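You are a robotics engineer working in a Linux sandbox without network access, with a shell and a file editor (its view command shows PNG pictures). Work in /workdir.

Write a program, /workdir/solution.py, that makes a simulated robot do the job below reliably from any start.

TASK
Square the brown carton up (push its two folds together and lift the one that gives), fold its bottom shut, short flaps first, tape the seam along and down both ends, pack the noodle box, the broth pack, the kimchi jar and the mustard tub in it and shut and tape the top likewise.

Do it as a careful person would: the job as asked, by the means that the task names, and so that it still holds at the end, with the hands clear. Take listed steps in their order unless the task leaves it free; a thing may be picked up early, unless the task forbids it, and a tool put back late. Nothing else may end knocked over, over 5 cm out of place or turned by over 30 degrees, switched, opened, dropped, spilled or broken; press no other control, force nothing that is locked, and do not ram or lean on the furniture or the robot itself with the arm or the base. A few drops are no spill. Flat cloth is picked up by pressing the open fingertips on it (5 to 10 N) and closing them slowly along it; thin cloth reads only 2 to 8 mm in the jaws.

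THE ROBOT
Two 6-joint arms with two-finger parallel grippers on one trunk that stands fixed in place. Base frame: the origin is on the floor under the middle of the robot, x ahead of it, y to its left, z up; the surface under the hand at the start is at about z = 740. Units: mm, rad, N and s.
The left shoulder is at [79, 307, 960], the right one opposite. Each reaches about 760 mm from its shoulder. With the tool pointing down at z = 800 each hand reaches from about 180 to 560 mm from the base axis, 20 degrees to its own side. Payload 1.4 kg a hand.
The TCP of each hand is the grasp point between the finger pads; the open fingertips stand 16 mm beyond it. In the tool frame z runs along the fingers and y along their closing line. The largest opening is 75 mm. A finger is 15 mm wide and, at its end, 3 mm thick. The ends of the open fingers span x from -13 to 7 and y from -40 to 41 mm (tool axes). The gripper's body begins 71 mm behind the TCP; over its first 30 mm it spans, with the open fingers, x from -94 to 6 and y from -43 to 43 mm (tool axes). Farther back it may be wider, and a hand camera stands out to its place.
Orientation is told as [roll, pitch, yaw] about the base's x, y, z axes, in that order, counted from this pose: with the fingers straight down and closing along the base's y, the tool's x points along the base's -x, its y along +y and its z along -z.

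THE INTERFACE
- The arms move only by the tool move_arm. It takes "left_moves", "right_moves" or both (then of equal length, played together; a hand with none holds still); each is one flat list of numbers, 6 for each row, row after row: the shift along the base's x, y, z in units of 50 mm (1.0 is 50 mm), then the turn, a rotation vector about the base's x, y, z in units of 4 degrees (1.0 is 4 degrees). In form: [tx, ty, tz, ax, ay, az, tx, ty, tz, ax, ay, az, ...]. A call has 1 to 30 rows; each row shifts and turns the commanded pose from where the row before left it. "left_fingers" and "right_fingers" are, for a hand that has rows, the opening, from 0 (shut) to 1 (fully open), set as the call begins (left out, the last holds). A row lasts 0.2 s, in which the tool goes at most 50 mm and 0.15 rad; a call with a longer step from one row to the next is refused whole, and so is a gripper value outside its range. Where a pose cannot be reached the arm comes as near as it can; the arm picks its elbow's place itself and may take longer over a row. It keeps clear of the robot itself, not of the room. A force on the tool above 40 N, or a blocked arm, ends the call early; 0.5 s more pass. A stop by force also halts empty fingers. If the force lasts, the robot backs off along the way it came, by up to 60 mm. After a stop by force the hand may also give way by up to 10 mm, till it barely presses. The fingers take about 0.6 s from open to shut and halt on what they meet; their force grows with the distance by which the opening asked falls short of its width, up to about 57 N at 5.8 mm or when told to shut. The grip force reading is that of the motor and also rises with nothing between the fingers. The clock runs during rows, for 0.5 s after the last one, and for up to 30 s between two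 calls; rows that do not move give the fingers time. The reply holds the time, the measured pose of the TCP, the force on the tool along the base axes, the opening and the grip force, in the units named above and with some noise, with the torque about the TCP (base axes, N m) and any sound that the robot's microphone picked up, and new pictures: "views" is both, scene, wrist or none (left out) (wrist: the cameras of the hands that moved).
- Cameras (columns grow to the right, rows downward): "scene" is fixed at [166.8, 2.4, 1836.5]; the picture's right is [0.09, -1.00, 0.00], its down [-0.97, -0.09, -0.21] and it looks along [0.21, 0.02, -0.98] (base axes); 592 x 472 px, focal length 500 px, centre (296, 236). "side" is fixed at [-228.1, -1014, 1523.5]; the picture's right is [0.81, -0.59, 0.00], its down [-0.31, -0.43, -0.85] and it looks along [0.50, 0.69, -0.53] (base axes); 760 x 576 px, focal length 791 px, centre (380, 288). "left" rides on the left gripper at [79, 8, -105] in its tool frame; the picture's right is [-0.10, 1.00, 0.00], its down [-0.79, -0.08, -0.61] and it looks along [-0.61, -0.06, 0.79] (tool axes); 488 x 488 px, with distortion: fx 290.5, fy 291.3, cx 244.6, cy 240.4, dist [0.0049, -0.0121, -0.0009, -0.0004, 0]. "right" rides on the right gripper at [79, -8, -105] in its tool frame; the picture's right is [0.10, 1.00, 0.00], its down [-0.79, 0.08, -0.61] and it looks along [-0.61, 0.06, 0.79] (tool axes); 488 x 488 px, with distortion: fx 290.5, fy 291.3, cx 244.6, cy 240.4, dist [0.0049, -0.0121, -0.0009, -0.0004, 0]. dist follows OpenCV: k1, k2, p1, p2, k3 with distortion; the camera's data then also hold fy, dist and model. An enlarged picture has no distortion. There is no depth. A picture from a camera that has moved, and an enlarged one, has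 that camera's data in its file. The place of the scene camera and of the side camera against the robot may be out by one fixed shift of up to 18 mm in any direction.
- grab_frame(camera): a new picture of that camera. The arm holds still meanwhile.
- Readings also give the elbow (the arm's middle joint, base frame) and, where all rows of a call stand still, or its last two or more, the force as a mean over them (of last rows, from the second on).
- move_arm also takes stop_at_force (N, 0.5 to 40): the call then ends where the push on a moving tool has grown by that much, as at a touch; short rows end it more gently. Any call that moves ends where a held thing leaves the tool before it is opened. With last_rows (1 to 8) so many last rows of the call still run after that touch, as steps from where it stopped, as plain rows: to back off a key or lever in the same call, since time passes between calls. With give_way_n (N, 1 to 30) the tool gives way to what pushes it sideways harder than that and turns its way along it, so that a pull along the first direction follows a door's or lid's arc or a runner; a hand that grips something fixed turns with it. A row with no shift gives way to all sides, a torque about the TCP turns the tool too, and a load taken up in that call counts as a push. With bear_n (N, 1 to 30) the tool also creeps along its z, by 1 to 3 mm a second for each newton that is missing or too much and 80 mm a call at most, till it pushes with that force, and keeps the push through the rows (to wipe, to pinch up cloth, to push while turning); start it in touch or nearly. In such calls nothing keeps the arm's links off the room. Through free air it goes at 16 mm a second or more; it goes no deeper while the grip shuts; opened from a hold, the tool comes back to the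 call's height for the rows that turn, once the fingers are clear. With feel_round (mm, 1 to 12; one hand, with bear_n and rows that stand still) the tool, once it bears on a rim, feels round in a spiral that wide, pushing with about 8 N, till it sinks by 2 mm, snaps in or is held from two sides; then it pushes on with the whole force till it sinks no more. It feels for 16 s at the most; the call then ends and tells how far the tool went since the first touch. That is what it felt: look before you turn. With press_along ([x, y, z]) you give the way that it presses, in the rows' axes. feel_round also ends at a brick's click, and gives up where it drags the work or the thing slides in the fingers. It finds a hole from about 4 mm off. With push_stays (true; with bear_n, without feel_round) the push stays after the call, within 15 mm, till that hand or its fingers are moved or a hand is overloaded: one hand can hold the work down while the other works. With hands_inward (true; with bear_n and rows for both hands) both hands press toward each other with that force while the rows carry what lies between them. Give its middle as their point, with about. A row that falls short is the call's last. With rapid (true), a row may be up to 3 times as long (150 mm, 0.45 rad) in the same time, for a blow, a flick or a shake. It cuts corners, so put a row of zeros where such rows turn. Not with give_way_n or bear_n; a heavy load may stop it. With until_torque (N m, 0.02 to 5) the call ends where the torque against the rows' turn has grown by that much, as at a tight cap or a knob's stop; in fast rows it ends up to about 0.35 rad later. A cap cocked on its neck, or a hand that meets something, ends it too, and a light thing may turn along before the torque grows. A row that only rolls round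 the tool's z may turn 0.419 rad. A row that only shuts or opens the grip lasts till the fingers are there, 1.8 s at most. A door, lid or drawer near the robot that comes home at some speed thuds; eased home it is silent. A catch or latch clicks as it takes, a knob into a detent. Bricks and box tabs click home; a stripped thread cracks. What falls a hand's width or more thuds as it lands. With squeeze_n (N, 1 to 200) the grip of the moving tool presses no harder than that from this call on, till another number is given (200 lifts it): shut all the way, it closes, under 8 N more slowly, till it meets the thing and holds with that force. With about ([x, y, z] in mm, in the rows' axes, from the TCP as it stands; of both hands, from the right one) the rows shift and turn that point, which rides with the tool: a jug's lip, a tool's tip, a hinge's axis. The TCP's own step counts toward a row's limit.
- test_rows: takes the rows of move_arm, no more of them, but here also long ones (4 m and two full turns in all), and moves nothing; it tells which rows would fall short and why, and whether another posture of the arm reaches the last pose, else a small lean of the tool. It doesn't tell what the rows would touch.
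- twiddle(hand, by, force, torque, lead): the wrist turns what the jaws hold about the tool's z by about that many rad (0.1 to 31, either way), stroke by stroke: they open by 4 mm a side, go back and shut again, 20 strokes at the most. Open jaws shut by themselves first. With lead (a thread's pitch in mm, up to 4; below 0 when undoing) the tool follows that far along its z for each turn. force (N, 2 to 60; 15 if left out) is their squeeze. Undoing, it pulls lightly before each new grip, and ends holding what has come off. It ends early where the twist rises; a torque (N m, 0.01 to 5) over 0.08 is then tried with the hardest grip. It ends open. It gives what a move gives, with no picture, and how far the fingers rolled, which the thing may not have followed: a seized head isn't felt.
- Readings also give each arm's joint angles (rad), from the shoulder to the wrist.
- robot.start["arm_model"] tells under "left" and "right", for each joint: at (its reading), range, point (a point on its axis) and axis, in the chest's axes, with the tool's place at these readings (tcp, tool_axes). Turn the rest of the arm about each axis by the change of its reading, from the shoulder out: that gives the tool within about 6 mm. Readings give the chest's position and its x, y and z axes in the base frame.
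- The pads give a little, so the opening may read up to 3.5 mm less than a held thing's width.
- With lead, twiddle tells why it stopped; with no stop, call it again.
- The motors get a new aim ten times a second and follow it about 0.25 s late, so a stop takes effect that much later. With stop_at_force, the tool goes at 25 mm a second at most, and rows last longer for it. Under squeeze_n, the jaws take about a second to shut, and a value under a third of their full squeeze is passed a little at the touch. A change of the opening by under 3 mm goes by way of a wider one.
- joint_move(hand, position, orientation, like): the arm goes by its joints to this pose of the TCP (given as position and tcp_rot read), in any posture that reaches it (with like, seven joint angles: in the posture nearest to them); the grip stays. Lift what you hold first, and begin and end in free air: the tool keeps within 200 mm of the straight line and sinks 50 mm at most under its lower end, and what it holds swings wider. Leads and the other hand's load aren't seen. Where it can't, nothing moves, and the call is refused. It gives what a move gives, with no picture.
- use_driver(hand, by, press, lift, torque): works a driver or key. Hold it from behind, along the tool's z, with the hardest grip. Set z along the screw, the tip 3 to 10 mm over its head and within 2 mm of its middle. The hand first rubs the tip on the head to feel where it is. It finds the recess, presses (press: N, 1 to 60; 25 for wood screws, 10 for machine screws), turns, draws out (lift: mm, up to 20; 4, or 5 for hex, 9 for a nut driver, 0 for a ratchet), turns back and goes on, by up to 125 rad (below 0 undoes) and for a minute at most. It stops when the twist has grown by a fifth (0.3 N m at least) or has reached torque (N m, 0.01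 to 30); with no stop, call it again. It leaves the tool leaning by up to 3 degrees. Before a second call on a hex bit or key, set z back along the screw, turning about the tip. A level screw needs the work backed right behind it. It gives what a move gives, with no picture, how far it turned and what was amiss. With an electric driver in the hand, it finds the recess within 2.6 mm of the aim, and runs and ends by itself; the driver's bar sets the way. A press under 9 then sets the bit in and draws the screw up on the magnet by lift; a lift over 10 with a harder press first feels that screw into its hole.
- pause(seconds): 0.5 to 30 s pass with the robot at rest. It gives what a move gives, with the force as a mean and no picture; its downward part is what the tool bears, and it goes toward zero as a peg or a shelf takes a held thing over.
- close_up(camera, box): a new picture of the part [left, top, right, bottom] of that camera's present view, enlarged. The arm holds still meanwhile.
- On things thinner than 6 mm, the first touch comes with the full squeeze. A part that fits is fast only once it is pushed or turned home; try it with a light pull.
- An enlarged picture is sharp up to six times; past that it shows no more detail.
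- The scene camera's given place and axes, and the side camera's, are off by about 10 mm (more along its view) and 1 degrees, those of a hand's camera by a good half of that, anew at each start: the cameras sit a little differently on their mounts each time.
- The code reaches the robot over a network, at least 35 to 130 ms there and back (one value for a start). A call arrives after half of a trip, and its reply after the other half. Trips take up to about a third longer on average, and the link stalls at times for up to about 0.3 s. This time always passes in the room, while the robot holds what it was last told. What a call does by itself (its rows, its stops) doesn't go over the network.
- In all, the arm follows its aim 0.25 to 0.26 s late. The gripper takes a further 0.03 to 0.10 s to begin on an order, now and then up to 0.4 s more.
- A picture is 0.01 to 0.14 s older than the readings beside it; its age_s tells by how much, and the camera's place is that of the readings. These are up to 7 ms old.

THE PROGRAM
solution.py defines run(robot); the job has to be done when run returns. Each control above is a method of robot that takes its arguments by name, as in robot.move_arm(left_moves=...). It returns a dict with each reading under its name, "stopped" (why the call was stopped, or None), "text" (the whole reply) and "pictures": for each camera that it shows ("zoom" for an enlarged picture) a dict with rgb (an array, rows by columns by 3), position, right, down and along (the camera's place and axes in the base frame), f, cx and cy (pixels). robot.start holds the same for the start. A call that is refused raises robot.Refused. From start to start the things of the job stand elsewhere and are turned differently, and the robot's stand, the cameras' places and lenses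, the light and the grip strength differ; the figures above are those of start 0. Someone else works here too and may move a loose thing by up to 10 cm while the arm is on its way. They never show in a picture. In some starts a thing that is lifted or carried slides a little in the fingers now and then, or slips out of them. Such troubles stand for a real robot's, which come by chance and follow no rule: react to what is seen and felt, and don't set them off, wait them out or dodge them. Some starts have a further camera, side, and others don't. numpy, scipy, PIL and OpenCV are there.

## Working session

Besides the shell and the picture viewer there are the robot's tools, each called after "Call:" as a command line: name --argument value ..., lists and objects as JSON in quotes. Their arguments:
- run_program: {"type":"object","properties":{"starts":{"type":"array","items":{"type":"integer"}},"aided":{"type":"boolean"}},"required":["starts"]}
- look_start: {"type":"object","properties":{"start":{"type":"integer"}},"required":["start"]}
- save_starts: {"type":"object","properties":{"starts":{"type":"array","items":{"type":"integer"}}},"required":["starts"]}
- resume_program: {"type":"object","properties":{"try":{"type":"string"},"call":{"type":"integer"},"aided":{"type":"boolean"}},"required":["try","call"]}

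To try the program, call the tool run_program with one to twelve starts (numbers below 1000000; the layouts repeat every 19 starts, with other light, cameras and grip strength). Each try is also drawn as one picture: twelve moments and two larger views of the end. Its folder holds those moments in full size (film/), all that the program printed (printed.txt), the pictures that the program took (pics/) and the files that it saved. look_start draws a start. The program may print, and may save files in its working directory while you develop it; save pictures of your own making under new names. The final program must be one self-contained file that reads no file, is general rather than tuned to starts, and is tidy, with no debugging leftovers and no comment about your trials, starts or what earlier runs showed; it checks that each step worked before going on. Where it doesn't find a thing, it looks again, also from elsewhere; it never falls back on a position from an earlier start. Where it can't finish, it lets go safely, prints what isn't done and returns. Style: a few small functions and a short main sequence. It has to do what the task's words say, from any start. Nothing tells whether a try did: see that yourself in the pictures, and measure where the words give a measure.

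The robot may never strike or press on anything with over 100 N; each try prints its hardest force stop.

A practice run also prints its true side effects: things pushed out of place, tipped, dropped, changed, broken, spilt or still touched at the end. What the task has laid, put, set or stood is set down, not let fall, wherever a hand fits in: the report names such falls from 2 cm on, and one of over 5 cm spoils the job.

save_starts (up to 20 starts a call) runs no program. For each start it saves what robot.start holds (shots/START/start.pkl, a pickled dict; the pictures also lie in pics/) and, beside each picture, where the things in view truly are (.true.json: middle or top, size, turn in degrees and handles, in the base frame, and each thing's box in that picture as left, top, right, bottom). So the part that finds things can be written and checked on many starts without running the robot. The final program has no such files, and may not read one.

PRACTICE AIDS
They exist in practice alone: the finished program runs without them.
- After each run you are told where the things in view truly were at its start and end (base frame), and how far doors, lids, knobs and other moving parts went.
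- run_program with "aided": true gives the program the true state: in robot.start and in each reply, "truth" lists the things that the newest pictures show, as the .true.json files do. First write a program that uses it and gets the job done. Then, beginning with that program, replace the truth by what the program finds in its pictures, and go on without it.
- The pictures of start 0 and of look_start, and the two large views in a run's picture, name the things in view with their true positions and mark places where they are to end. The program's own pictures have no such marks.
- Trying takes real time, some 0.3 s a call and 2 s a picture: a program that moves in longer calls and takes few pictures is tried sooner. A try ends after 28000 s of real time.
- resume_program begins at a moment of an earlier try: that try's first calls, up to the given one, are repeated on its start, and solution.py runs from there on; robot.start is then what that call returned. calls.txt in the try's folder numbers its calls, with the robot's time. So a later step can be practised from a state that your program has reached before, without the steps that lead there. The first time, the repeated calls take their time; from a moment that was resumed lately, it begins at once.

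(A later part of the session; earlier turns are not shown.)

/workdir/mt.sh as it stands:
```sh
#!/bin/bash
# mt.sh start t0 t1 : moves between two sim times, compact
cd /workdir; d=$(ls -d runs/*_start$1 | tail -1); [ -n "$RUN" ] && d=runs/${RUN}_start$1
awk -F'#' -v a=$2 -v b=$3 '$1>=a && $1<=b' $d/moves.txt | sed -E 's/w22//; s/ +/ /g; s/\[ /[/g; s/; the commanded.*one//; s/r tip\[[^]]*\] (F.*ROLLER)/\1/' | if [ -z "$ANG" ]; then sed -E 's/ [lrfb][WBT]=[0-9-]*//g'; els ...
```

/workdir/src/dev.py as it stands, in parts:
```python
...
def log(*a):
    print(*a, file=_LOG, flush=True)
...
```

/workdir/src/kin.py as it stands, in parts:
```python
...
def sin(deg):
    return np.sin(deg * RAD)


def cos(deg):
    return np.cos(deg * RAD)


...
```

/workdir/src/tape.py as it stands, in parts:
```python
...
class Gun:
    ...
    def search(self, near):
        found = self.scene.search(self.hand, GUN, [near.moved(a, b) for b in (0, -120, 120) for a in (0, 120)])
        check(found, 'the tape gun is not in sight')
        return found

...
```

```bash
cd /workdir; cp -r src old/src_071; for s in 21 25 28 29 31 32 33 34 35 38 39 43; do echo "== $s: $(grep -c . runs/071_start$s/log.txt) $(grep 'SAVED' runs/071_start$s/log.txt | tail -1) $(tail -3 runs/071_start$s/log.txt | tr '\n' ' ' | cut -c1-150)"; done; grep -h "rips" runs/071_start*/log.txt | wc -l; for s in 21 28 29 32 35 39 43; do echo "== $s"; grep -E "rips|tape [0-9]" runs/071_start$s/log.txt | sed -e 's/rips  *-> //' -e 's/FAILED Failed/!/' | awk '{printf "%s | ", $0} /tape [0-9]/ {print ""}' | cut -c1-260; done
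```

```text
== 21: 212 938#415 ======== SAVED step 13 <run_path>.Failed: stopped in row 3 (right hand): the held thing left the tool; the commanded pose is now the measured one  real time 1746 
== 25: 148 561#260 ======== SAVED step 8 <run_path>.Failed: it failed 5 times  real time 1175 
== 28: 264 884#378 ======== SAVED step 13 <run_path>.Failed: it failed 5 times  real time 2251 
== 29: 190 1081#505 ======== SAVED step 15 1081#505 ======== SAVED step 15 DONE real time 1699 
== 31: 134 399#150 ======== SAVED step 5 <run_path>.Failed: it failed 5 times  real time 1277 
== 32: 265 884#392 ======== SAVED step 13 <run_path>.Failed: a pose was out of reach  real time 2219 
== 33: 178 915#410 ======== SAVED step 10 <run_path>.Failed: stopped in row 3 (left hand): the force on the tool passed its limit at 40 N (the readings are from after the stop); the commanded 
== 34: 216 712#323 ======== SAVED step 9 <run_path>.Failed: it failed 5 times  real time 1413 
== 35: 227 1009#447 ======== SAVED step 13 <run_path>.Failed: stopped in row 30 (right hand): the held thing left the tool; the commanded pose is now the measured one  real time 1858 
== 38: 183 988#429 ======== SAVED step 11 <run_path>.Failed: it failed 5 times  real time 1672 
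== 39: 357 1945#952 ======== SAVED step 15 1945#952 ======== SAVED step 15 DONE real time 2680 
== 43: 251 1105#509 ======== SAVED step 10 <run_path>.Failed: it failed 5 times  real time 1893 
98
== 21
390#166 tape 187.00 6 ! the right hand did not meet the carton | 
476#217 2  | 484#223 2  | 504#237 9  | 514#247 3  | 549#263 tape 187.00 6 -> None  | 
1022#459 3  | 1029#465 2  | 1049#479 10  | 1060#489 rips  ! the tape tore | 1072#493 tape 115.50 9 ! the tape tore | 
1158#544 rips  ! the tape tore | 1169#548 tape 115.50 9 ! the tape tore | 
== 28
354#155 2  | 361#161 2  | 381#175 10  | 392#186 2  | 426#202 tape 187.00 6 -> None  | 
967#413 tape 115.50 9 ! stopped in row 3 (left hand): the held thing left the tool; the commanded pose is now the measured one | 
1082#477 3  | 1089#483 2  | 1109#497 9  | 1119#507 rips  ! the tape tore | 1131#511 tape 115.50 9 ! the tape tore | 
1216#562 2  | 1223#568 2  | 1243#582 9  | 1253#592 rips  ! the tape tore | 1265#596 tape 115.50 9 ! the tape tore | 
1351#647 2  | 1359#653 2  | 1379#668 9  | 1389#678 rips  ! the tape tore | 1402#682 tape 115.50 9 ! the tape tore | 
1485#727 tape 115.50 9 ! the right hand did not meet the carton | 
== 29
351#156 3  | 358#162 2  | 379#176 9  | 388#185 2  | 424#201 tape 187.00 6 -> None  | 
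966#428 1  | 974#435 0  | 982#442 2  | 989#448 2  | 1009#462 9  | 1019#471 3  | 1054#487 tape 115.50 9 -> None  | 
== 32
365#169 3  | 373#175 2  | 392#189 9  | 402#199 3  | 438#215 tape 187.00 6 -> None  | 
966#438 rips  ! the tape tore | 977#442 tape 115.50 9 ! the tape tore | 
1062#493 rips  ! the tape tore | 1073#497 tape 115.50 9 ! the tape tore | 
1158#548 rips  ! the tape tore | 1168#552 tape 115.50 9 ! the tape tore | 
1253#603 3  | 1260#609 2  | 1280#623 10  | 1291#633 rips  ! the tape tore | 1303#637 tape 115.50 9 ! the tape tore | 
1389#690 3  | 1397#696 2  | 1416#710 9  | 1427#720 rips  ! the tape tore | 1438#724 tape 115.50 9 ! the tape tore | 
== 35
382#162 tape 187.00 6 ! stopped in row 7 (right hand): the held thing left the tool; the commanded pose is now the measured one | 
472#212 2  | 479#218 2  | 499#232 8  | 509#241 3  | 543#257 tape 187.00 6 -> None  | 
1088#490 rips  ! the tape tore | 1098#494 tape 115.50 9 ! the tape tore | 
1182#544 3  | 1189#550 2  | 1209#564 9  | 1219#573 rips  ! the tape tore | 1231#577 tape 115.50 9 ! the tape tore | 
== 39
412#187 3  | 420#193 1  | 440#207 rips  ! the tape tore | 451#211 tape 187.00 6 ! the tape tore | 
559#269 3  | 568#275 2  | 588#289 9  | 598#298 1  | 613#304 tape 187.00 6 ! the tape gun ran off the carton | 
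700#355 3  | 708#361 2  | 728#375 9  | 738#384 0  | 745#390 3  | 780#406 tape 187.00 6 -> None  | 
1647#772 tape 115.50 9 ! stopped in row 7 (right hand): the held thing left the tool; the commanded pose is now the measured one | 
1742#828 3  | 1750#834 0  | 1761#838 tape 115.50 9 ! the tape did not stick to the flaps | 
1846#889 3  | 1854#895 1  | 1875#909 6  | 1885#918 3  | 1919#934 tape 115.50 9 -> None  | 
== 43
388#165 tape 187.00 6 ! the right hand did not meet the carton | 
468#209 tape 187.00 6 ! the right hand did not meet the carton | 
549#258 3  | 557#264 2  | 577#278 9  | 586#287 3  | 621#303 tape 187.00 6 -> None  | 
```

```bash
cd /workdir && cat tp.sh; RUN=071 ./mt.sh 21 1040 1072 | cut -c1-230; RUN=071 ./mt.sh 21 1140 1170 | cut -c1-230
```

```text
#!/bin/bash
# tp.sh RUN START [first last] : compact taping moves after each change_hold
awk '/change_hold/{f=1;n=0;print "\n--"} f&&n<'${4:-27}'{if(n>='${3:-8}')print;n++}' /workdir/runs/$1_start$2/moves.txt | sed -E 's/w22//; s/ +/ /g; s/\[ /[/g; s/r tip\[[^]]*\] (F.*ROLLER)/\1/; s/ [lrfb][WBT]=[0-9-]*//g; s/^ ?[0-9]*#[0-9]* //; s/ROLLER//; s/heard: //; s/^roll //; s/ *$//; s/ (871|79[0-9]) / /' | cut -c1-70 | tr '\n' ';' | sed 's/;--;/\n/g'; echo
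1040#473 roll F[0 -1 2] ROLLER[28 -0 11] heard: rip 
1042#474 roll F[1 0 3] ROLLER[42 0 11] heard: rip 
1043#475 roll F[-0 -1 5] ROLLER[55 -1 11] 
1046#476 lay_strip l tip[438 -154 848] F[-1 -0 23] w41 BOX[448 -106 797 143]
1047#477 roll F[0 -1 2] ROLLER[66 -0 12] heard: rip 
1048#478 roll F[1 -2 0] ROLLER[83 0 13] heard: rip 
1049#479 roll F[0 -1 2] ROLLER[97 0 13] heard: rip 
1050#480 gauge F[-0 -2 -2] ROLLER[97 -1 14] 
1053#481 go F[-0 -0 -2] ROLLER[142 -1 -15] 
1054#482 bear F[-2 2 -3] ROLLER[121 4 -14] 
1055#483 bear F[-3 2 -4] ROLLER[120 0 -17] 
1056#484 roll F[-3 1 -5] ROLLER[119 1 -14] heard: rip 
1057#485 roll F[-6 3 -4] ROLLER[116 2 -12] 
1058#486 roll F[-6 4 -2] ROLLER[116 -1 -23] heard: rip 
1058#487 roll F[-4 3 -2] ROLLER[117 -1 -33] 
1059#488 roll F[-5 3 -2] ROLLER[117 -1 -43] heard: rip 
1060#489 roll F[-5 4 -3] ROLLER[117 -0 -56] heard: snap, rip 
1063#490 go F[-0 0 -4] ROLLER[116 -2 70] heard: snap 
1065#491 relax l tip[442 -162 857] F[-1 1 3] w41 
1066#492 tape l tip[444 -161 929] F[-1 0 0] w41 BOX[404 -169 797 143]
1072#493 tape l tip[180 534 1006] F[1 -0 2] w41 BOX[448 -106 797 143]
1141#529 go F[1 0 -3] ROLLER[-69 134 34] 
1142#530 go F[1 -2 -2] ROLLER[-68 132 -18] 
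1143#531 bear F[-3 -3 -3] ROLLER[-69 118 -17] 
1144#532 go F[-1 0 -5] ROLLER[-66 140 -18] 
1145#533 go F[-0 -1 -4] ROLLER[59 133 -19] 
1146#534 bear F[-4 -3 -3] ROLLER[58 123 -20] 
1148#535 go F[1 1 -5] ROLLER[60 145 -21] 
1150#536 go F[-1 0 -4] ROLLER[-161 1 -54] 
1152#537 bear F[2 -2 -3] ROLLER[-119 1 -56] 
1153#538 bear F[3 -2 -4] ROLLER[-116 0 -53] 
1154#539 roll F[6 -5 -3] ROLLER[-111 -1 -52] heard: rip, snap, rip 
1155#540 roll F[7 -6 -4] ROLLER[-111 -1 -51] 
1156#541 roll F[8 -4 -5] ROLLER[-111 -1 -41] 
1157#542 roll F[6 -4 -6] ROLLER[-111 0 -31] heard: rip 
1158#543 roll F[5 -3 -6] ROLLER[-111 0 -19] 
1158#544 roll F[6 -3 -5] ROLLER[-111 1 -9] heard: rip 
1161#545 go F[1 -1 -4] ROLLER[-110 1 69] 
1162#546 relax l tip[380 -139 856] F[-3 4 6] w41 
1164#547 tape l tip[382 -140 931] F[-0 -1 -1] w41 BOX[404 -170 797 143]
1169#548 tape l tip[182 535 1008] F[0 2 1] w41 
```

```bash
cd /workdir; diff old/src_070/tape.py src/tape.py | grep -n DEPTH | head -4; for s in 26 21 32; do grep -h snap runs/070_start$s/moves.txt | cut -c1-20,60-200; done
```

```text
22:<     END, TOP, DEPTH = OUTER_LONG / 2 + Gun.RADIUS, CARD + Gun.RADIUS, -49
24:>     END, TOP, DEPTH = OUTER_LONG / 2 + Gun.RADIUS, CARD + Gun.RADIUS, -54
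69:<         self.go((-70, 42, 38, 18), (-160, 15, 38, 10), (-160, 0, self.DEPTH, 10), speed=150)
70:<         self.feel(vec(-138, 0, self.DEPTH), 10, 2.5 * X)
382#185 roll r tip[ 27  -5 -46]  heard: snap 
1018#473 roll r tip[  -4 -48]  heard: snap 
428#202 roll r tip[ 16  -4 -49]  heard: snap BOX[ 400 -178  871  149] rW=87 lW=87 lB=93 rB=95
384#186 roll r tip[ 18  -2 -50]  heard: snap BOX[ 398 -169  871  145] rW=88 lW=88 lB=95 rB=94
533#273 roll r tip[ 09  -1 -49]  heard: snap 
660#355 roll r tip[ 07  -2 -50]  heard: snap 
```

```bash
cd /workdir && for s in 21 28 29 32 35 39 43; do echo "== $s"; grep -h snap runs/071_start$s/moves.txt | sed -E 's/r tip\[[^]]*\] //; s/ +/ /g' | cut -c1-120; done; grep -c ' T\[' runs/071_start*/moves.txt
```

```text
== 21
381#163 go F[-1 1 -6] w22 ROLLER[-72 29 70] heard: snap BOX[ 402 -168 871 147] rW=87 lW=87 lB=92 rB=93 bT=5
516#249 roll F[-6 3 -4] w22 ROLLER[113 -1 -55] heard: snap BOX[ 401 -178 871 148] rW=87 lW=88 lB=92 rB=92
1060#489 roll F[-5 4 -3] w22 ROLLER[117 -0 -56] heard: snap, rip 
1063#490 go F[-0 0 -4] w22 ROLLER[116 -2 70] heard: snap 
1154#539 roll F[ 6 -5 -3] w22 ROLLER[-111 -1 -52] heard: rip, snap, rip 
1172#550 put_down F[ 1 0 -5] w22 ROLLER[-60 190 173] heard: snap BOX[ 448 -106 797 143] lT=93 rT=91
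== 28
394#188 roll F[-3 4 -6] w22 ROLLER[112 -2 -55] heard: snap BOX[ 404 -166 871 143] rW=87 lW=87 lB=97 rB=95
1119#507 roll F[-5 4 -3] w22 ROLLER[112 0 -54] heard: snap, rip 
1122#508 go F[ 1 -0 -5] w22 ROLLER[113 -3 71] heard: snap 
1253#592 roll F[-4 3 -3] w22 ROLLER[115 0 -53] heard: snap, rip 
1256#593 go F[-1 -0 -5] w22 ROLLER[118 1 69] heard: snap 
1389#678 roll F[-7 3 -3] w22 ROLLER[107 -0 -56] heard: snap, rip 
1392#679 go F[-0 0 -5] w22 ROLLER[106 -0 72] heard: snap 
1477#724 go F[-1 0 -6] w22 ROLLER[-73 24 70] heard: snap 
== 29
390#187 roll F[-6 3 -4] w22 ROLLER[127 -4 -51] heard: snap BOX[ 396 -178 871 149] rW=88 lW=88 lB=92 rB=95
1021#473 roll F[-3 3 -4] w22 ROLLER[135 -5 -52] heard: snap 
== 32
405#201 roll F[-3 4 -6] w22 ROLLER[115 -2 -53] heard: snap BOX[ 394 -174 871 139] rW=89 lW=89 lB=94 rB=97 bB=91
964#435 roll F[ 6 -4 -4] w22 ROLLER[-113 -2 -41] heard: snap, rip 
980#444 put_down F[-0 1 -5] w22 ROLLER[-57 188 175] heard: snap 
1058#488 roll F[ 5 -4 -4] w22 ROLLER[-118 1 -54] heard: rip, snap, rip 
1076#499 put_down F[ 1 0 -5] w22 ROLLER[-60 193 175] heard: snap 
1154#544 roll F[ 6 -4 -4] w22 ROLLER[-118 -0 -53] heard: snap, rip 
1171#554 put_down F[-0 1 -5] w22 ROLLER[-61 191 174] heard: snap 
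1291#633 roll F[-4 4 -2] w22 ROLLER[116 -0 -54] heard: snap, rip 
1294#634 go F[-1 -0 -6] w22 ROLLER[113 -2 71] heard: snap 
1427#720 roll F[-6 4 -4] w22 ROLLER[114 -1 -54] heard: snap, rip 
1430#721 go F[ 0 -0 -4] w22 ROLLER[109 -2 74] heard: snap 
== 35
511#243 roll F[-4 3 -3] w22 ROLLER[133 -3 -53] heard: snap 
1084#485 roll F[ 7 -4 -4] w22 ROLLER[-127 -4 -54] heard: snap, rip 
1102#496 put_down F[ 2 0 -5] w22 ROLLER[-58 189 171] heard: snap 
1214#567 bear F[-3 2 -4] w22 ROLLER[140 -7 -21] heard: snap, rip 
1222#574 go F[ 0 -0 -5] w22 ROLLER[137 1 68] heard: snap 
== 39
430#200 roll F[-0 1 3] w22 ROLLER[14 1 17] heard: snap 
454#213 put_down F[ 0 2 -6] w22 ROLLER[-55 191 101] heard: snap BOX[ 408 -151 871 146] rW=87 lW=87 lB=98 rB=97
616#306 put_down F[ 0 0 -3] w22 ROLLER[-53 186 103] heard: snap BOX[ 407 -170 871 140] rW=88 lW=88 lB=98 rB=97
747#392 roll F[-4 4 -5] w22 ROLLER[135 -2 -53] heard: snap 
1764#840 put_down F[-1 0 -5] w22 ROLLER[-56 193 171] heard: snap BOX[451 -98 797 139] lT=92 rT=96 fT=53 bT=53
1887#920 roll F[-4 4 -4] w22 ROLLER[146 -1 -53] heard: snap 
== 43
588#289 roll F[-4 4 -6] w22 ROLLER[126 -5 -53] heard: snap BOX[ 396 -167 871 145] rW=87 lW=87 lB=92 rB=92
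runs/071_start21/moves.txt:0
runs/071_start25/moves.txt:0
runs/071_start28/moves.txt:0
runs/071_start29/moves.txt:0
runs/071_start31/moves.txt:0
runs/071_start32/moves.txt:0
runs/071_start33/moves.txt:0
runs/071_start34/moves.txt:0
runs/071_start35/moves.txt:0
runs/071_start38/moves.txt:0
runs/071_start39/moves.txt:0
runs/071_start43/moves.txt:0
```

```bash
cd /workdir && cat > tools/ends.py <<'E'
import re, sys, glob
for f in sorted(glob.glob('/workdir/runs/%s_start*/moves.txt' % sys.argv[1])):
    out = []; last = None
    for l in open(f):
        m = re.search(r'#(\d+) (\w+) .*ROLLER\[\s*(-?\d+)\s+(-?\d+)\s+(-?\d+)\]', l)
        if not m: continue
        a, b, z = map(int, m.groups()[2:]); kind = m[2]
        if kind in ('roll', 'bear') and abs(b) < 20 and z < 2 and abs(a) > 100:
            side = 'F' if a < 0 else 'L'
            if last != (side, int(m[1]) - 1): out.append('\n   %s#%s a%d:' % (side, m[1], a))
            last = (side, int(m[1])); h = re.search(r'heard: ([a-z, ]+)', l)
            out.append('%s%d%s' % ('b' if kind == 'bear' else '', z, '(' + ''.join(w.strip()[0] for w in h[1].split(',')) + ')' if h else ''))
    print(f.split('/')[3], ' '.join(out))
E
python3 tools/ends.py 071 | grep -v '^071_start.. $'
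```

```text
   F#210 a-115: b-57 b-55 -54 -53 -41(r) -31 -19 -8(r) 
   L#240 a116: b-11 b-16 -14(r) -12 -22(r) -34(r) -43 -54 -56 -55(s) 
   F#452 a-118: b-56 b-53 -53(r) -50 -41 -31(r) -20 -9(r) 
   L#482 a121: b-14 b-17 -14(r) -12 -23(r) -33 -43(r) -56(sr) 
   F#537 a-119: b-56 b-53 -52(rsr) -51 -41 -31(r) -19 -9(r)
   F#141 a-110: b-59 b-56 -55 -54 -42(r) -31 -19(r) 
   L#171 a126: b-15(r) -12 -11 -23(r) -34 -43(r) -53 -54 -53(s)
   F#148 a-114: b-59 b-56 -56 -55 -44 -31(r) -19 -8(r) 
   L#178 a118: b-11 b-13 b-16 -12 -11(r) -23 -33 -43(r) -54 -55 -55(s) 
   F#470 a-113: b-55 b-53 -52(r) -51 -41 -31(r) -19 -7(r) 
   L#500 a117: b-14 b-16 -13 -12(r) -23 -34(r) -44 -54(sr) 
   F#555 a-111: b-57 b-55 -55 -53 -41(r) -29 -19 -8(r) 
   L#585 a118: b-13 b-16 -12 -11(r) -22 -34(r) -44 -53(sr) 
   F#640 a-111: b-59 b-54 -54 -53 -42(r) -30 -19 -9(r) 
   L#671 a114: b-12 b-14 -13 -12(r) -24 -33(r) -44 -56(sr)
   F#149 a-123: b-55 b-54 -54(r) -52 -41 -31(r) -20 -8(r) 
   L#179 a129: b-18 -15 -13(r) -22 -33 -44(r) -53 -53 -51(s) 
   F#421 a-123: b-56 b-54 -53(r) -51 -42 -30 -20 -9 
   F#430 a-118: -55 -52 -42 -30 -19 -9 
   F#437 a-116: -54 -52 -41 -29(r) -20 -9(r) 
   L#465 a134: b-20 -15(r) -13 -22(r) -33 -43(r) -54 -54 -52(s)
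   F#162 a-123: b-55 b-54 -54(r) -52 -41 -31(r) -20 -8(r) 
   L#192 a118: b-12 b-15 -13(r) -11 -22(r) -32 -44(r) -54 -55 -53(s) 
   F#431 a-122: b-57 b-54 -54(r) -52 -41(sr) -30 -19(r) -9(r) 
   F#486 a-125: b-57 b-55 -54(rsr) -53 -41 -31(r) -20 -9(r) 
   F#541 a-125: b-57 b-55 -55(r) -53(sr) -42 -30(r) -21 -10(r) 
   F#596 a-125: b-56 b-55 -54(r) -52 -41 -30(r) -20 -9(r) 
   L#626 a121: b-14 b-17 -14(r) -12 -22(r) -33 -43(r) -54(sr) 
   F#683 a-126: b-54 b-52 -51(r) -50 -40 -30(r) -19 -8(r) 
   L#713 a119: b-14(r) b-17 -15 -12 -24(r) -33 -44(r) -54(sr)
   F#158 a-127: b-55 -54(r) -52 -42 -31(r) -21 -9(r) 
   L#187 a118: b-11 b-14 -11(r) -11 -23 -34 -44 -54 
   L#196 a113: -10 -23(r) -33 -44(r) -54 -55 -53(s)
   F#151 a-138: b-54 -54(r) -53 -41 -31(r) -19(r) -9 
   L#180 a129: b-16 -13 -12(r) -22 -32 -43(r) -54 -53(s)
   F#206 a-126: b-56 -54(r) -51 -42 -30(r) -19 -9 
   L#235 a132: b-19 -13 -13(r) -21(r) -33 -43(r) -54 -54 -53(s) 
   F#484 a-133: b-55(r) -54(sr) -51 -40(r) -30 -20 -10(r) 
   F#538 a-130: b-55 -52(r) -50 -41 -31(r) -20 -9(r) 
   L#567 a140: b-21(sr) -15 -13(r) -22(r) -33 -44(r) -54
   F#182 a-144: b-54(r) -54 -53 -42 -31(r) -19 -9 
   L#211 a127: b-16 -14 -13(r) -23(r) -33 -43(r) -53 -53(s)
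   F#180 a-124: b-55 b-54 -54(r) -52 -41 -30(r) -20 -9(r) 
   F#263 a-127: b-57 -54 -51(r) -41 -31(r) -19 -9(r) 
   L#292 a133: b-19(r) -15 -13 -22 -32 -43 -54 
   F#349 a-127: b-56 -54 -52 -41(r) -31(r) -19 -9(r) 
   L#378 a136: b-19 -15 -14 -21 -33 -43 -54 
   L#386 a134: -9(r) -24(r) -34 -44(r) -55 -54 -53(s) 
   F#821 a-126: b-56 b-54 -54 -50(r) -41 -31(r) -19 -10(r) 
   F#882 a-126: b-55 b-52 -51(r) -49 -39 -29(r) -20 -9(r) 
   L#912 a145: b-24 -15 -12 -20 -32(r) -44 -54(r) -54 -53(s)
   F#252 a-126: b-56 -54(r) -52 -42 -31(r) -21(r) -9 
   L#281 a127: b-17(r) -14 -12 -22(r) -33 -43(r) -54 -54 -53(s)
```

```bash
cd /workdir
ls runs/071_start29/film runs/071_start29/pics | head -60
```

```text
runs/071_start29/film:
00_0s.png
01_64s.png
02_107s.png
03_210s.png
04_304s.png
05_469s.png
06_521s.png
07_634s.png
08_741s.png
09_858s.png
10_953s.png
11_1081s.png

runs/071_start29/pics:
000_left.json
000_left.png
000_right.json
000_right.png
000_scene.json
000_scene.png
000_side.json
000_side.png
002_scene.json
002_scene.png
006_scene.json
006_scene.png
010_scene.json
010_scene.png
012_right.json
012_right.png
018_left.json
018_left.png
020_left.json
020_left.png
033_scene.json
033_scene.png
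036_left.json
036_left.png
038_left.json
038_left.png
051_scene.json
051_scene.png
061_scene.json
061_scene.png
095_scene.json
095_scene.png
108_scene.json
108_scene.png
117_scene.json
117_scene.png
126_scene.json
126_scene.png
136_scene.json
136_scene.png
138_right.json
138_right.png
140_right.json
140_right.png
142_right.json
```

View /workdir/runs/071_start29/film.png

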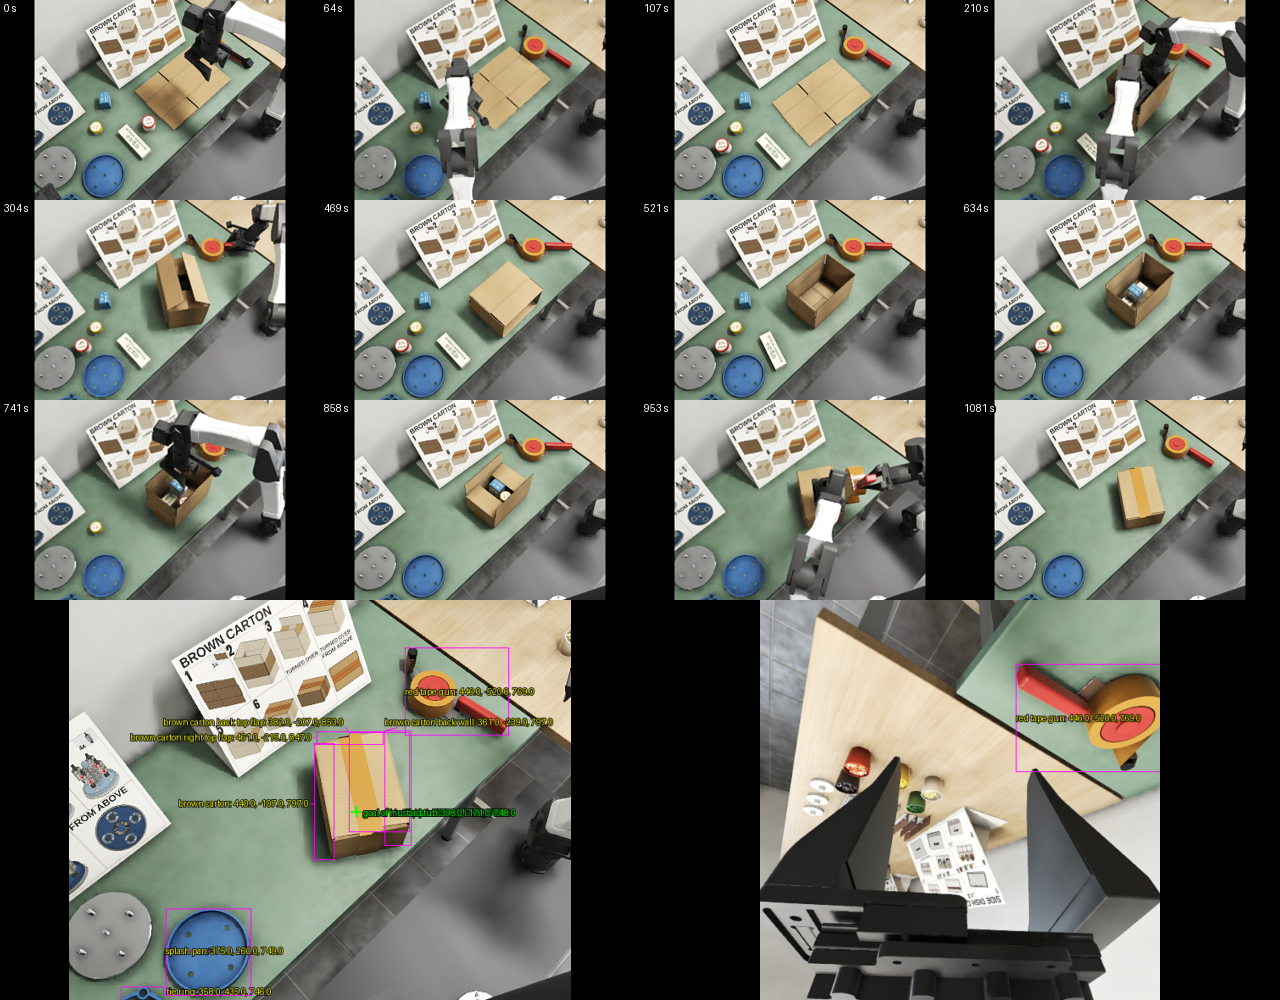

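```bash
cd /workdir && python3 - <<'E'
import cv2, glob, numpy as np
ims=[]
for f in ['runs/071_start29/film/11_1081s.png']+sorted(glob.glob('runs/071_start29/pics/*scene.png'))[-1:]+sorted(glob.glob('runs/071_start39/film/*.png'))[-1:]:
    im=cv2.imread(f); print(f, im.shape)
    hsv=cv2.cvtColor(im,cv2.COLOR_BGR2HSV)
    ims.append(im)
a=ims[0][140:330,270:430]; b=ims[1][140:330,270:430]
c=cv2.resize(ims[2],(955,760))
cv2.imwrite('view/a.png', np.hstack([cv2.resize(cv2.convertScaleAbs(a,alpha=1.5),None,fx=4,fy=4,interpolation=cv2.INTER_CUBIC), c]))
E
```

```text
runs/071_start29/film/11_1081s.png (400, 640, 3)
runs/071_start29/pics/534_scene.png (472, 592, 3)
runs/071_start39/film/11_1945s.png (400, 640, 3)
```

View /workdir/view/a.png

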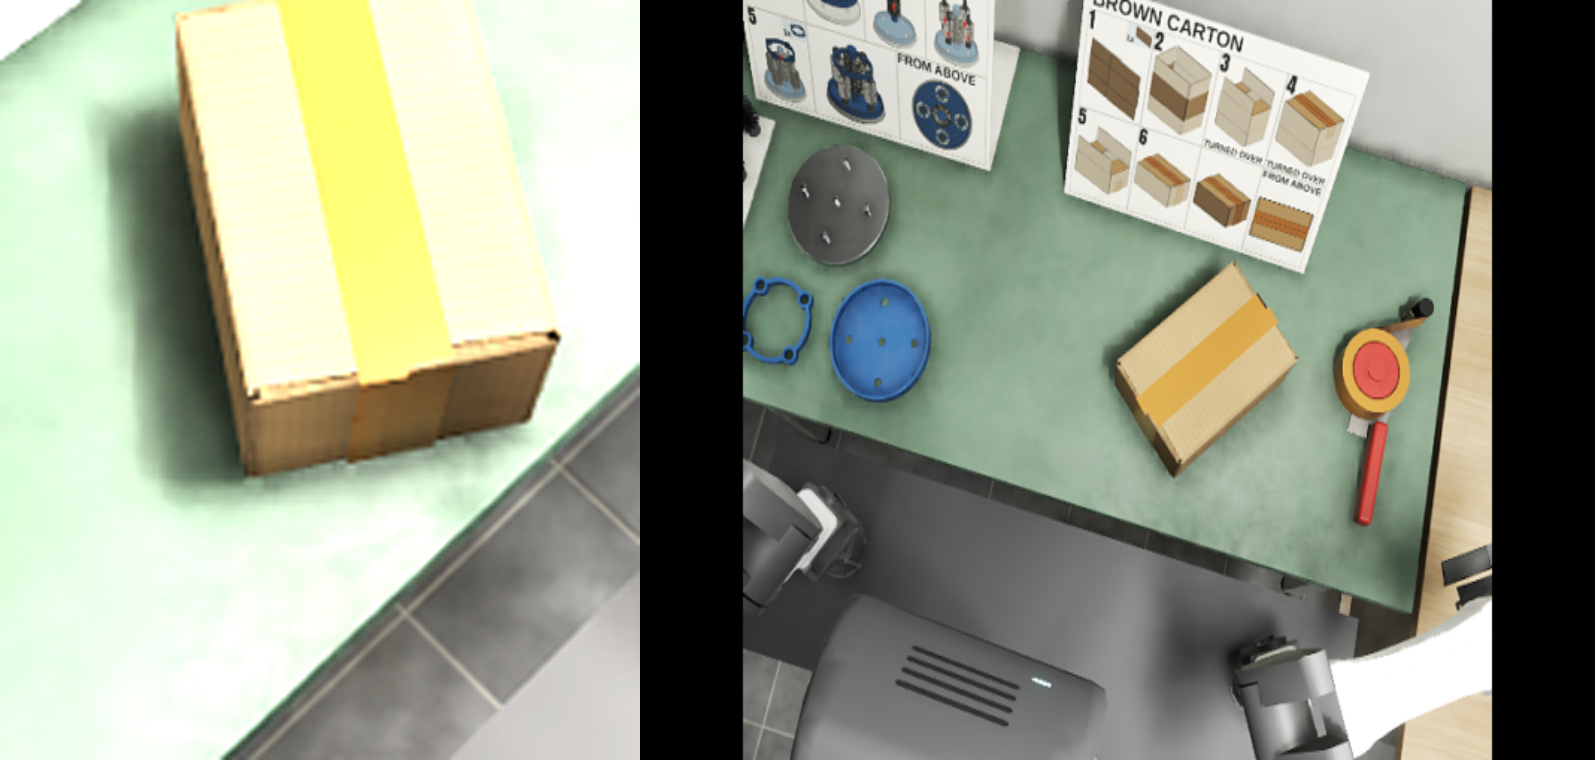

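```bash
cd /workdir && export RUN=071; ./mt.sh 21 362 382 | sed -E 's/ +/ /g' | cut -c1-200; echo; ./mt.sh 43 360 380 | sed -E 's/ +/ /g' | cut -c1-200; echo; ./mt.sh 28 1462 1478 | sed -E 's/ +/ /g' | cut -c1-200; grep -h "bear\|gauge\|line_up" runs/071_start43/log.txt | head -24 | sed -E 's/ +/ /g' | cut -c1-170
```

```text
362#150 hold_both_flaps l tip[389 -153 1038] F[-2 3 -3] w74 
365#151 hold_both_flaps l tip[385 -151 937] F[0 -0 10] w75 BOX[401 -172 871 146]
368#152 hold_both_flaps l tip[383 -145 922] F[-2 1 22] w41 BOX[399 -172 871 147]
370#153 go F[2 -1 -2] ROLLER[-67 43 39] BOX[399 -172 871 146]
371#154 bear F[0 0 -1] ROLLER[-52 55 13] BOX[400 -172 871 146]
372#155 bear F[0 0 3] ROLLER[-66 44 10] heard: rip 
373#156 gauge F[1 -0 0] ROLLER[-66 42 11] 
374#157 go F[-0 1 -6] ROLLER[-67 132 34] 
375#158 go F[-7 -4 10] ROLLER[-73 119 -3] BOX[406 -162 871 147]
376#159 bear F[-4 -3 4] ROLLER[-72 96 0] BOX[407 -162 871 147]
377#160 bear F[-4 -2 6] ROLLER[-72 71 2] BOX[407 -162 871 147]
379#161 bear F[-4 -2 4] ROLLER[-72 48 2] BOX[406 -162 871 147]
380#162 bear F[-4 -1 3] ROLLER[-74 29 -1] BOX[406 -164 871 147]
381#163 go F[-1 1 -6] ROLLER[-72 29 70] heard: snap BOX[402 -168 871 147]

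362#150 hold_both_flaps l tip[378 -134 1038] F[-2 3 -1] w75 
365#151 hold_both_flaps l tip[378 -129 937] F[-0 -0 10] w75 BOX[394 -161 871 144]
367#152 hold_both_flaps l tip[376 -123 922] F[-1 2 22] w41 BOX[389 -168 871 145]
369#153 go F[1 -1 -2] ROLLER[-66 41 39] 
370#154 bear F[-2 -0 2] ROLLER[-60 48 21] BOX[389 -168 871 145]
371#155 gauge F[0 -0 0] ROLLER[-60 44 23] BOX[389 -168 871 145]
373#156 go F[-0 2 -5] ROLLER[-68 132 32] 
374#157 go F[-6 -1 9] ROLLER[-69 115 -3] BOX[396 -158 871 145]
375#158 bear F[-4 -3 6] ROLLER[-68 93 2] BOX[396 -158 871 144]
376#159 bear F[-5 -2 5] ROLLER[-67 67 3] 
377#160 bear F[-4 -1 3] ROLLER[-67 44 1] 
378#161 bear F[-4 -0 1] ROLLER[-69 24 -2] BOX[396 -158 871 145]
380#162 go F[-1 -0 -5] ROLLER[-66 22 69] BOX[392 -163 871 145]

1464#713 hold_both_flaps l tip[373 -159 852] F[-2 3 26] w42 
1465#714 go F[0 0 -3] ROLLER[-68 45 40] 
1467#715 bear F[2 -1 -2] ROLLER[-47 61 9] 
1468#716 bear F[-0 -0 3] ROLLER[-66 47 4] heard: rip 
1469#717 gauge F[1 0 -1] ROLLER[-67 48 5] 
1470#718 go F[1 0 -4] ROLLER[-69 134 33] 
1471#719 go F[-7 -1 10] ROLLER[-69 110 1] 
1472#720 bear F[-5 -2 7] ROLLER[-69 88 4] 
1473#721 bear F[-5 0 5] ROLLER[-70 60 3] 
1474#722 bear F[-3 0 3] ROLLER[-71 38 1] 
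1476#723 bear F[-4 -0 0] ROLLER[-74 22 -3] 
1477#724 go F[-1 0 -6] ROLLER[-73 24 70] heard: snap 
1478#725 relax l tip[378 -165 866] F[-3 4 8] w41 
370#154 bear r [ 427 -224 955] R [ 0 0 -6] [172 35 66] 6 -> [ 414 -221 948] 
371#155 gauge [-0 -0 -1] [ 0 0 14] -> None F(396,-147,927|142) roller[9 3 3] at[-60 44 13]
378#161 bear r [ 381 -284 909] R [2 2 0] [180 38 70] 4 FAILED Failed the right hand did not meet the carton
378#161 line_up FAILED Failed the right hand did not meet the carton
451#198 bear r [ 428 -234 955] R [ 0 0 -6] [172 35 66] 6 -> [ 416 -233 950] 
452#199 gauge [-0 -0 -1] [ 0 0 14] -> None F(393,-158,927|145) roller[11 4 4] at[-62 47 13]
458#205 bear r [ 384 -296 909] R [1 2 0] [183 39 71] 4 FAILED Failed the right hand did not meet the carton
458#205 line_up FAILED Failed the right hand did not meet the carton
530#242 bear r [ 430 -233 955] R [ 0 0 -6] [172 35 66] 6 -> [ 417 -231 949] 
531#243 gauge [-0 -0 -1] [ 0 0 14] -> None F(396,-157,927|144) roller[10 3 4] at[-62 46 14]
535#246 bear r [ 386 -295 909] R [1 2 0] [181 38 70] 4 -> [ 383 -290 907] 
538#249 bear r [ 282 -221 909] R [1 2 0] [181 38 70] 4 -> [ 281 -215 911] 
539#250 line_up -> None F(388,-168,927|144) roller[10 3 4] at[ 61 123 -18]
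544#252 bear r [ 500 -251 873] R [-2 1 0] [181 38 70] 6 -> [ 489 -243 871] 
550#259 gauge [1 0 0] [-124 -0 -0] -> None F(388,-168,927|144) roller[10 2 4] at[-124 0 -8]
578#279 gauge [-0 -0 -1] [ 0 0 14] -> None F(388,-168,927|144) roller[8 0 3] at[92 0 13]
581#281 bear r [287 -92 911] R [ 1 -1 0] [180 35 70] 5 -> [286 -91 910] 
```

```bash
cd /workdir && cat > tools/lineup.py <<'E'
import re, sys, glob, numpy as np
for f in sorted(sum([glob.glob('/workdir/runs/%s_start*/log.txt' % r) for r in sys.argv[1:]], [])):
    out = []
    for l in open(f):
        m = re.search(r'hold_both_flaps l F\((.*?),(.*?),(.*?)\|(.*?)\)', l)
        if m: a = np.array(m.groups(), float)
        m = re.search(r'line_up  -> None F\((.*?),(.*?),(.*?)\|(.*?)\) roller\[(.*?)\]', l)
        if m:
            b = np.array(m.groups()[:4], float); t = np.radians(a[3])
            out.append('%s%+.0f/%+.0f' % ('B' if a[2] > 900 else 'T', (b - a)[:2] @ [-np.sin(t), np.cos(t)], b[3] - a[3]))
    if out: print(f.split('/')[3], ' '.join(out))
E
python3 tools/lineup.py 070 071; export RUN=071; ./mt.sh 29 335 347 | sed -E 's/ +/ /g' | cut -c1-200
```

```text
070_start21 B+18/+4
070_start25 B+14/+1
070_start26 B+6/+1 T+5/+0
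070_start28 B+11/+4
070_start29 B+9/+6 B+14/+0 B+14/+2 B+13/+1
070_start31 B+8/+1
070_start32 B+3/+2 B+11/+2 B+7/+2
070_start33 B+9/+0 B+4/-1 B+9/-1 B+9/+0
070_start34 B+16/+0 B+16/+1 B+17/+1
070_start35 B+14/+2
070_start38 B+9/+0 B+6/+1 B+6/+0 B+5/+1
070_start39 B+13/+0 B+17/-1 B+18/+0
071_start21 B+17/+1 T+18/+0 T+19/+2
071_start25 B+14/+0
071_start28 B+12/+0 T+18/-1 T+19/+0 T+17/+1
071_start29 B+14/-1 T+9/-2
071_start32 B+7/-1 T+8/+0 T+13/+0 T+14/+0 T+13/+0 T+9/+0
071_start33 B+10/-1
071_start34 B+13/-1
071_start35 B+11/-2 T+12/-2 T+13/-2
071_start38 B+4/-2
071_start39 B+4/-3 B+7/-5 B+1/-5 T+11/-5 T+7/-5
071_start43 B+14/+0
335#142 go F[0 -1 -2] ROLLER[-69 132 -20] 
336#143 bear F[-1 -3 -4] ROLLER[-68 115 -18] 
337#144 go F[0 2 -6] ROLLER[-66 135 -20] 
338#145 go F[-0 -0 -4] ROLLER[57 130 -18] 
340#146 bear F[-3 -3 -4] ROLLER[58 115 -17] BOX[396 -176 871 149]
340#147 go F[0 0 -4] ROLLER[61 133 -19] 
343#148 go F[-3 2 -5] ROLLER[-162 -2 -54] BOX[396 -176 871 148]
345#149 bear F[3 -1 -4] ROLLER[-123 -2 -55] 
346#150 bear F[4 -3 -3] ROLLER[-122 -2 -54] 
347#151 roll F[7 -5 -2] ROLLER[-116 -2 -54] heard: rip BOX[396 -176 871 148]
```

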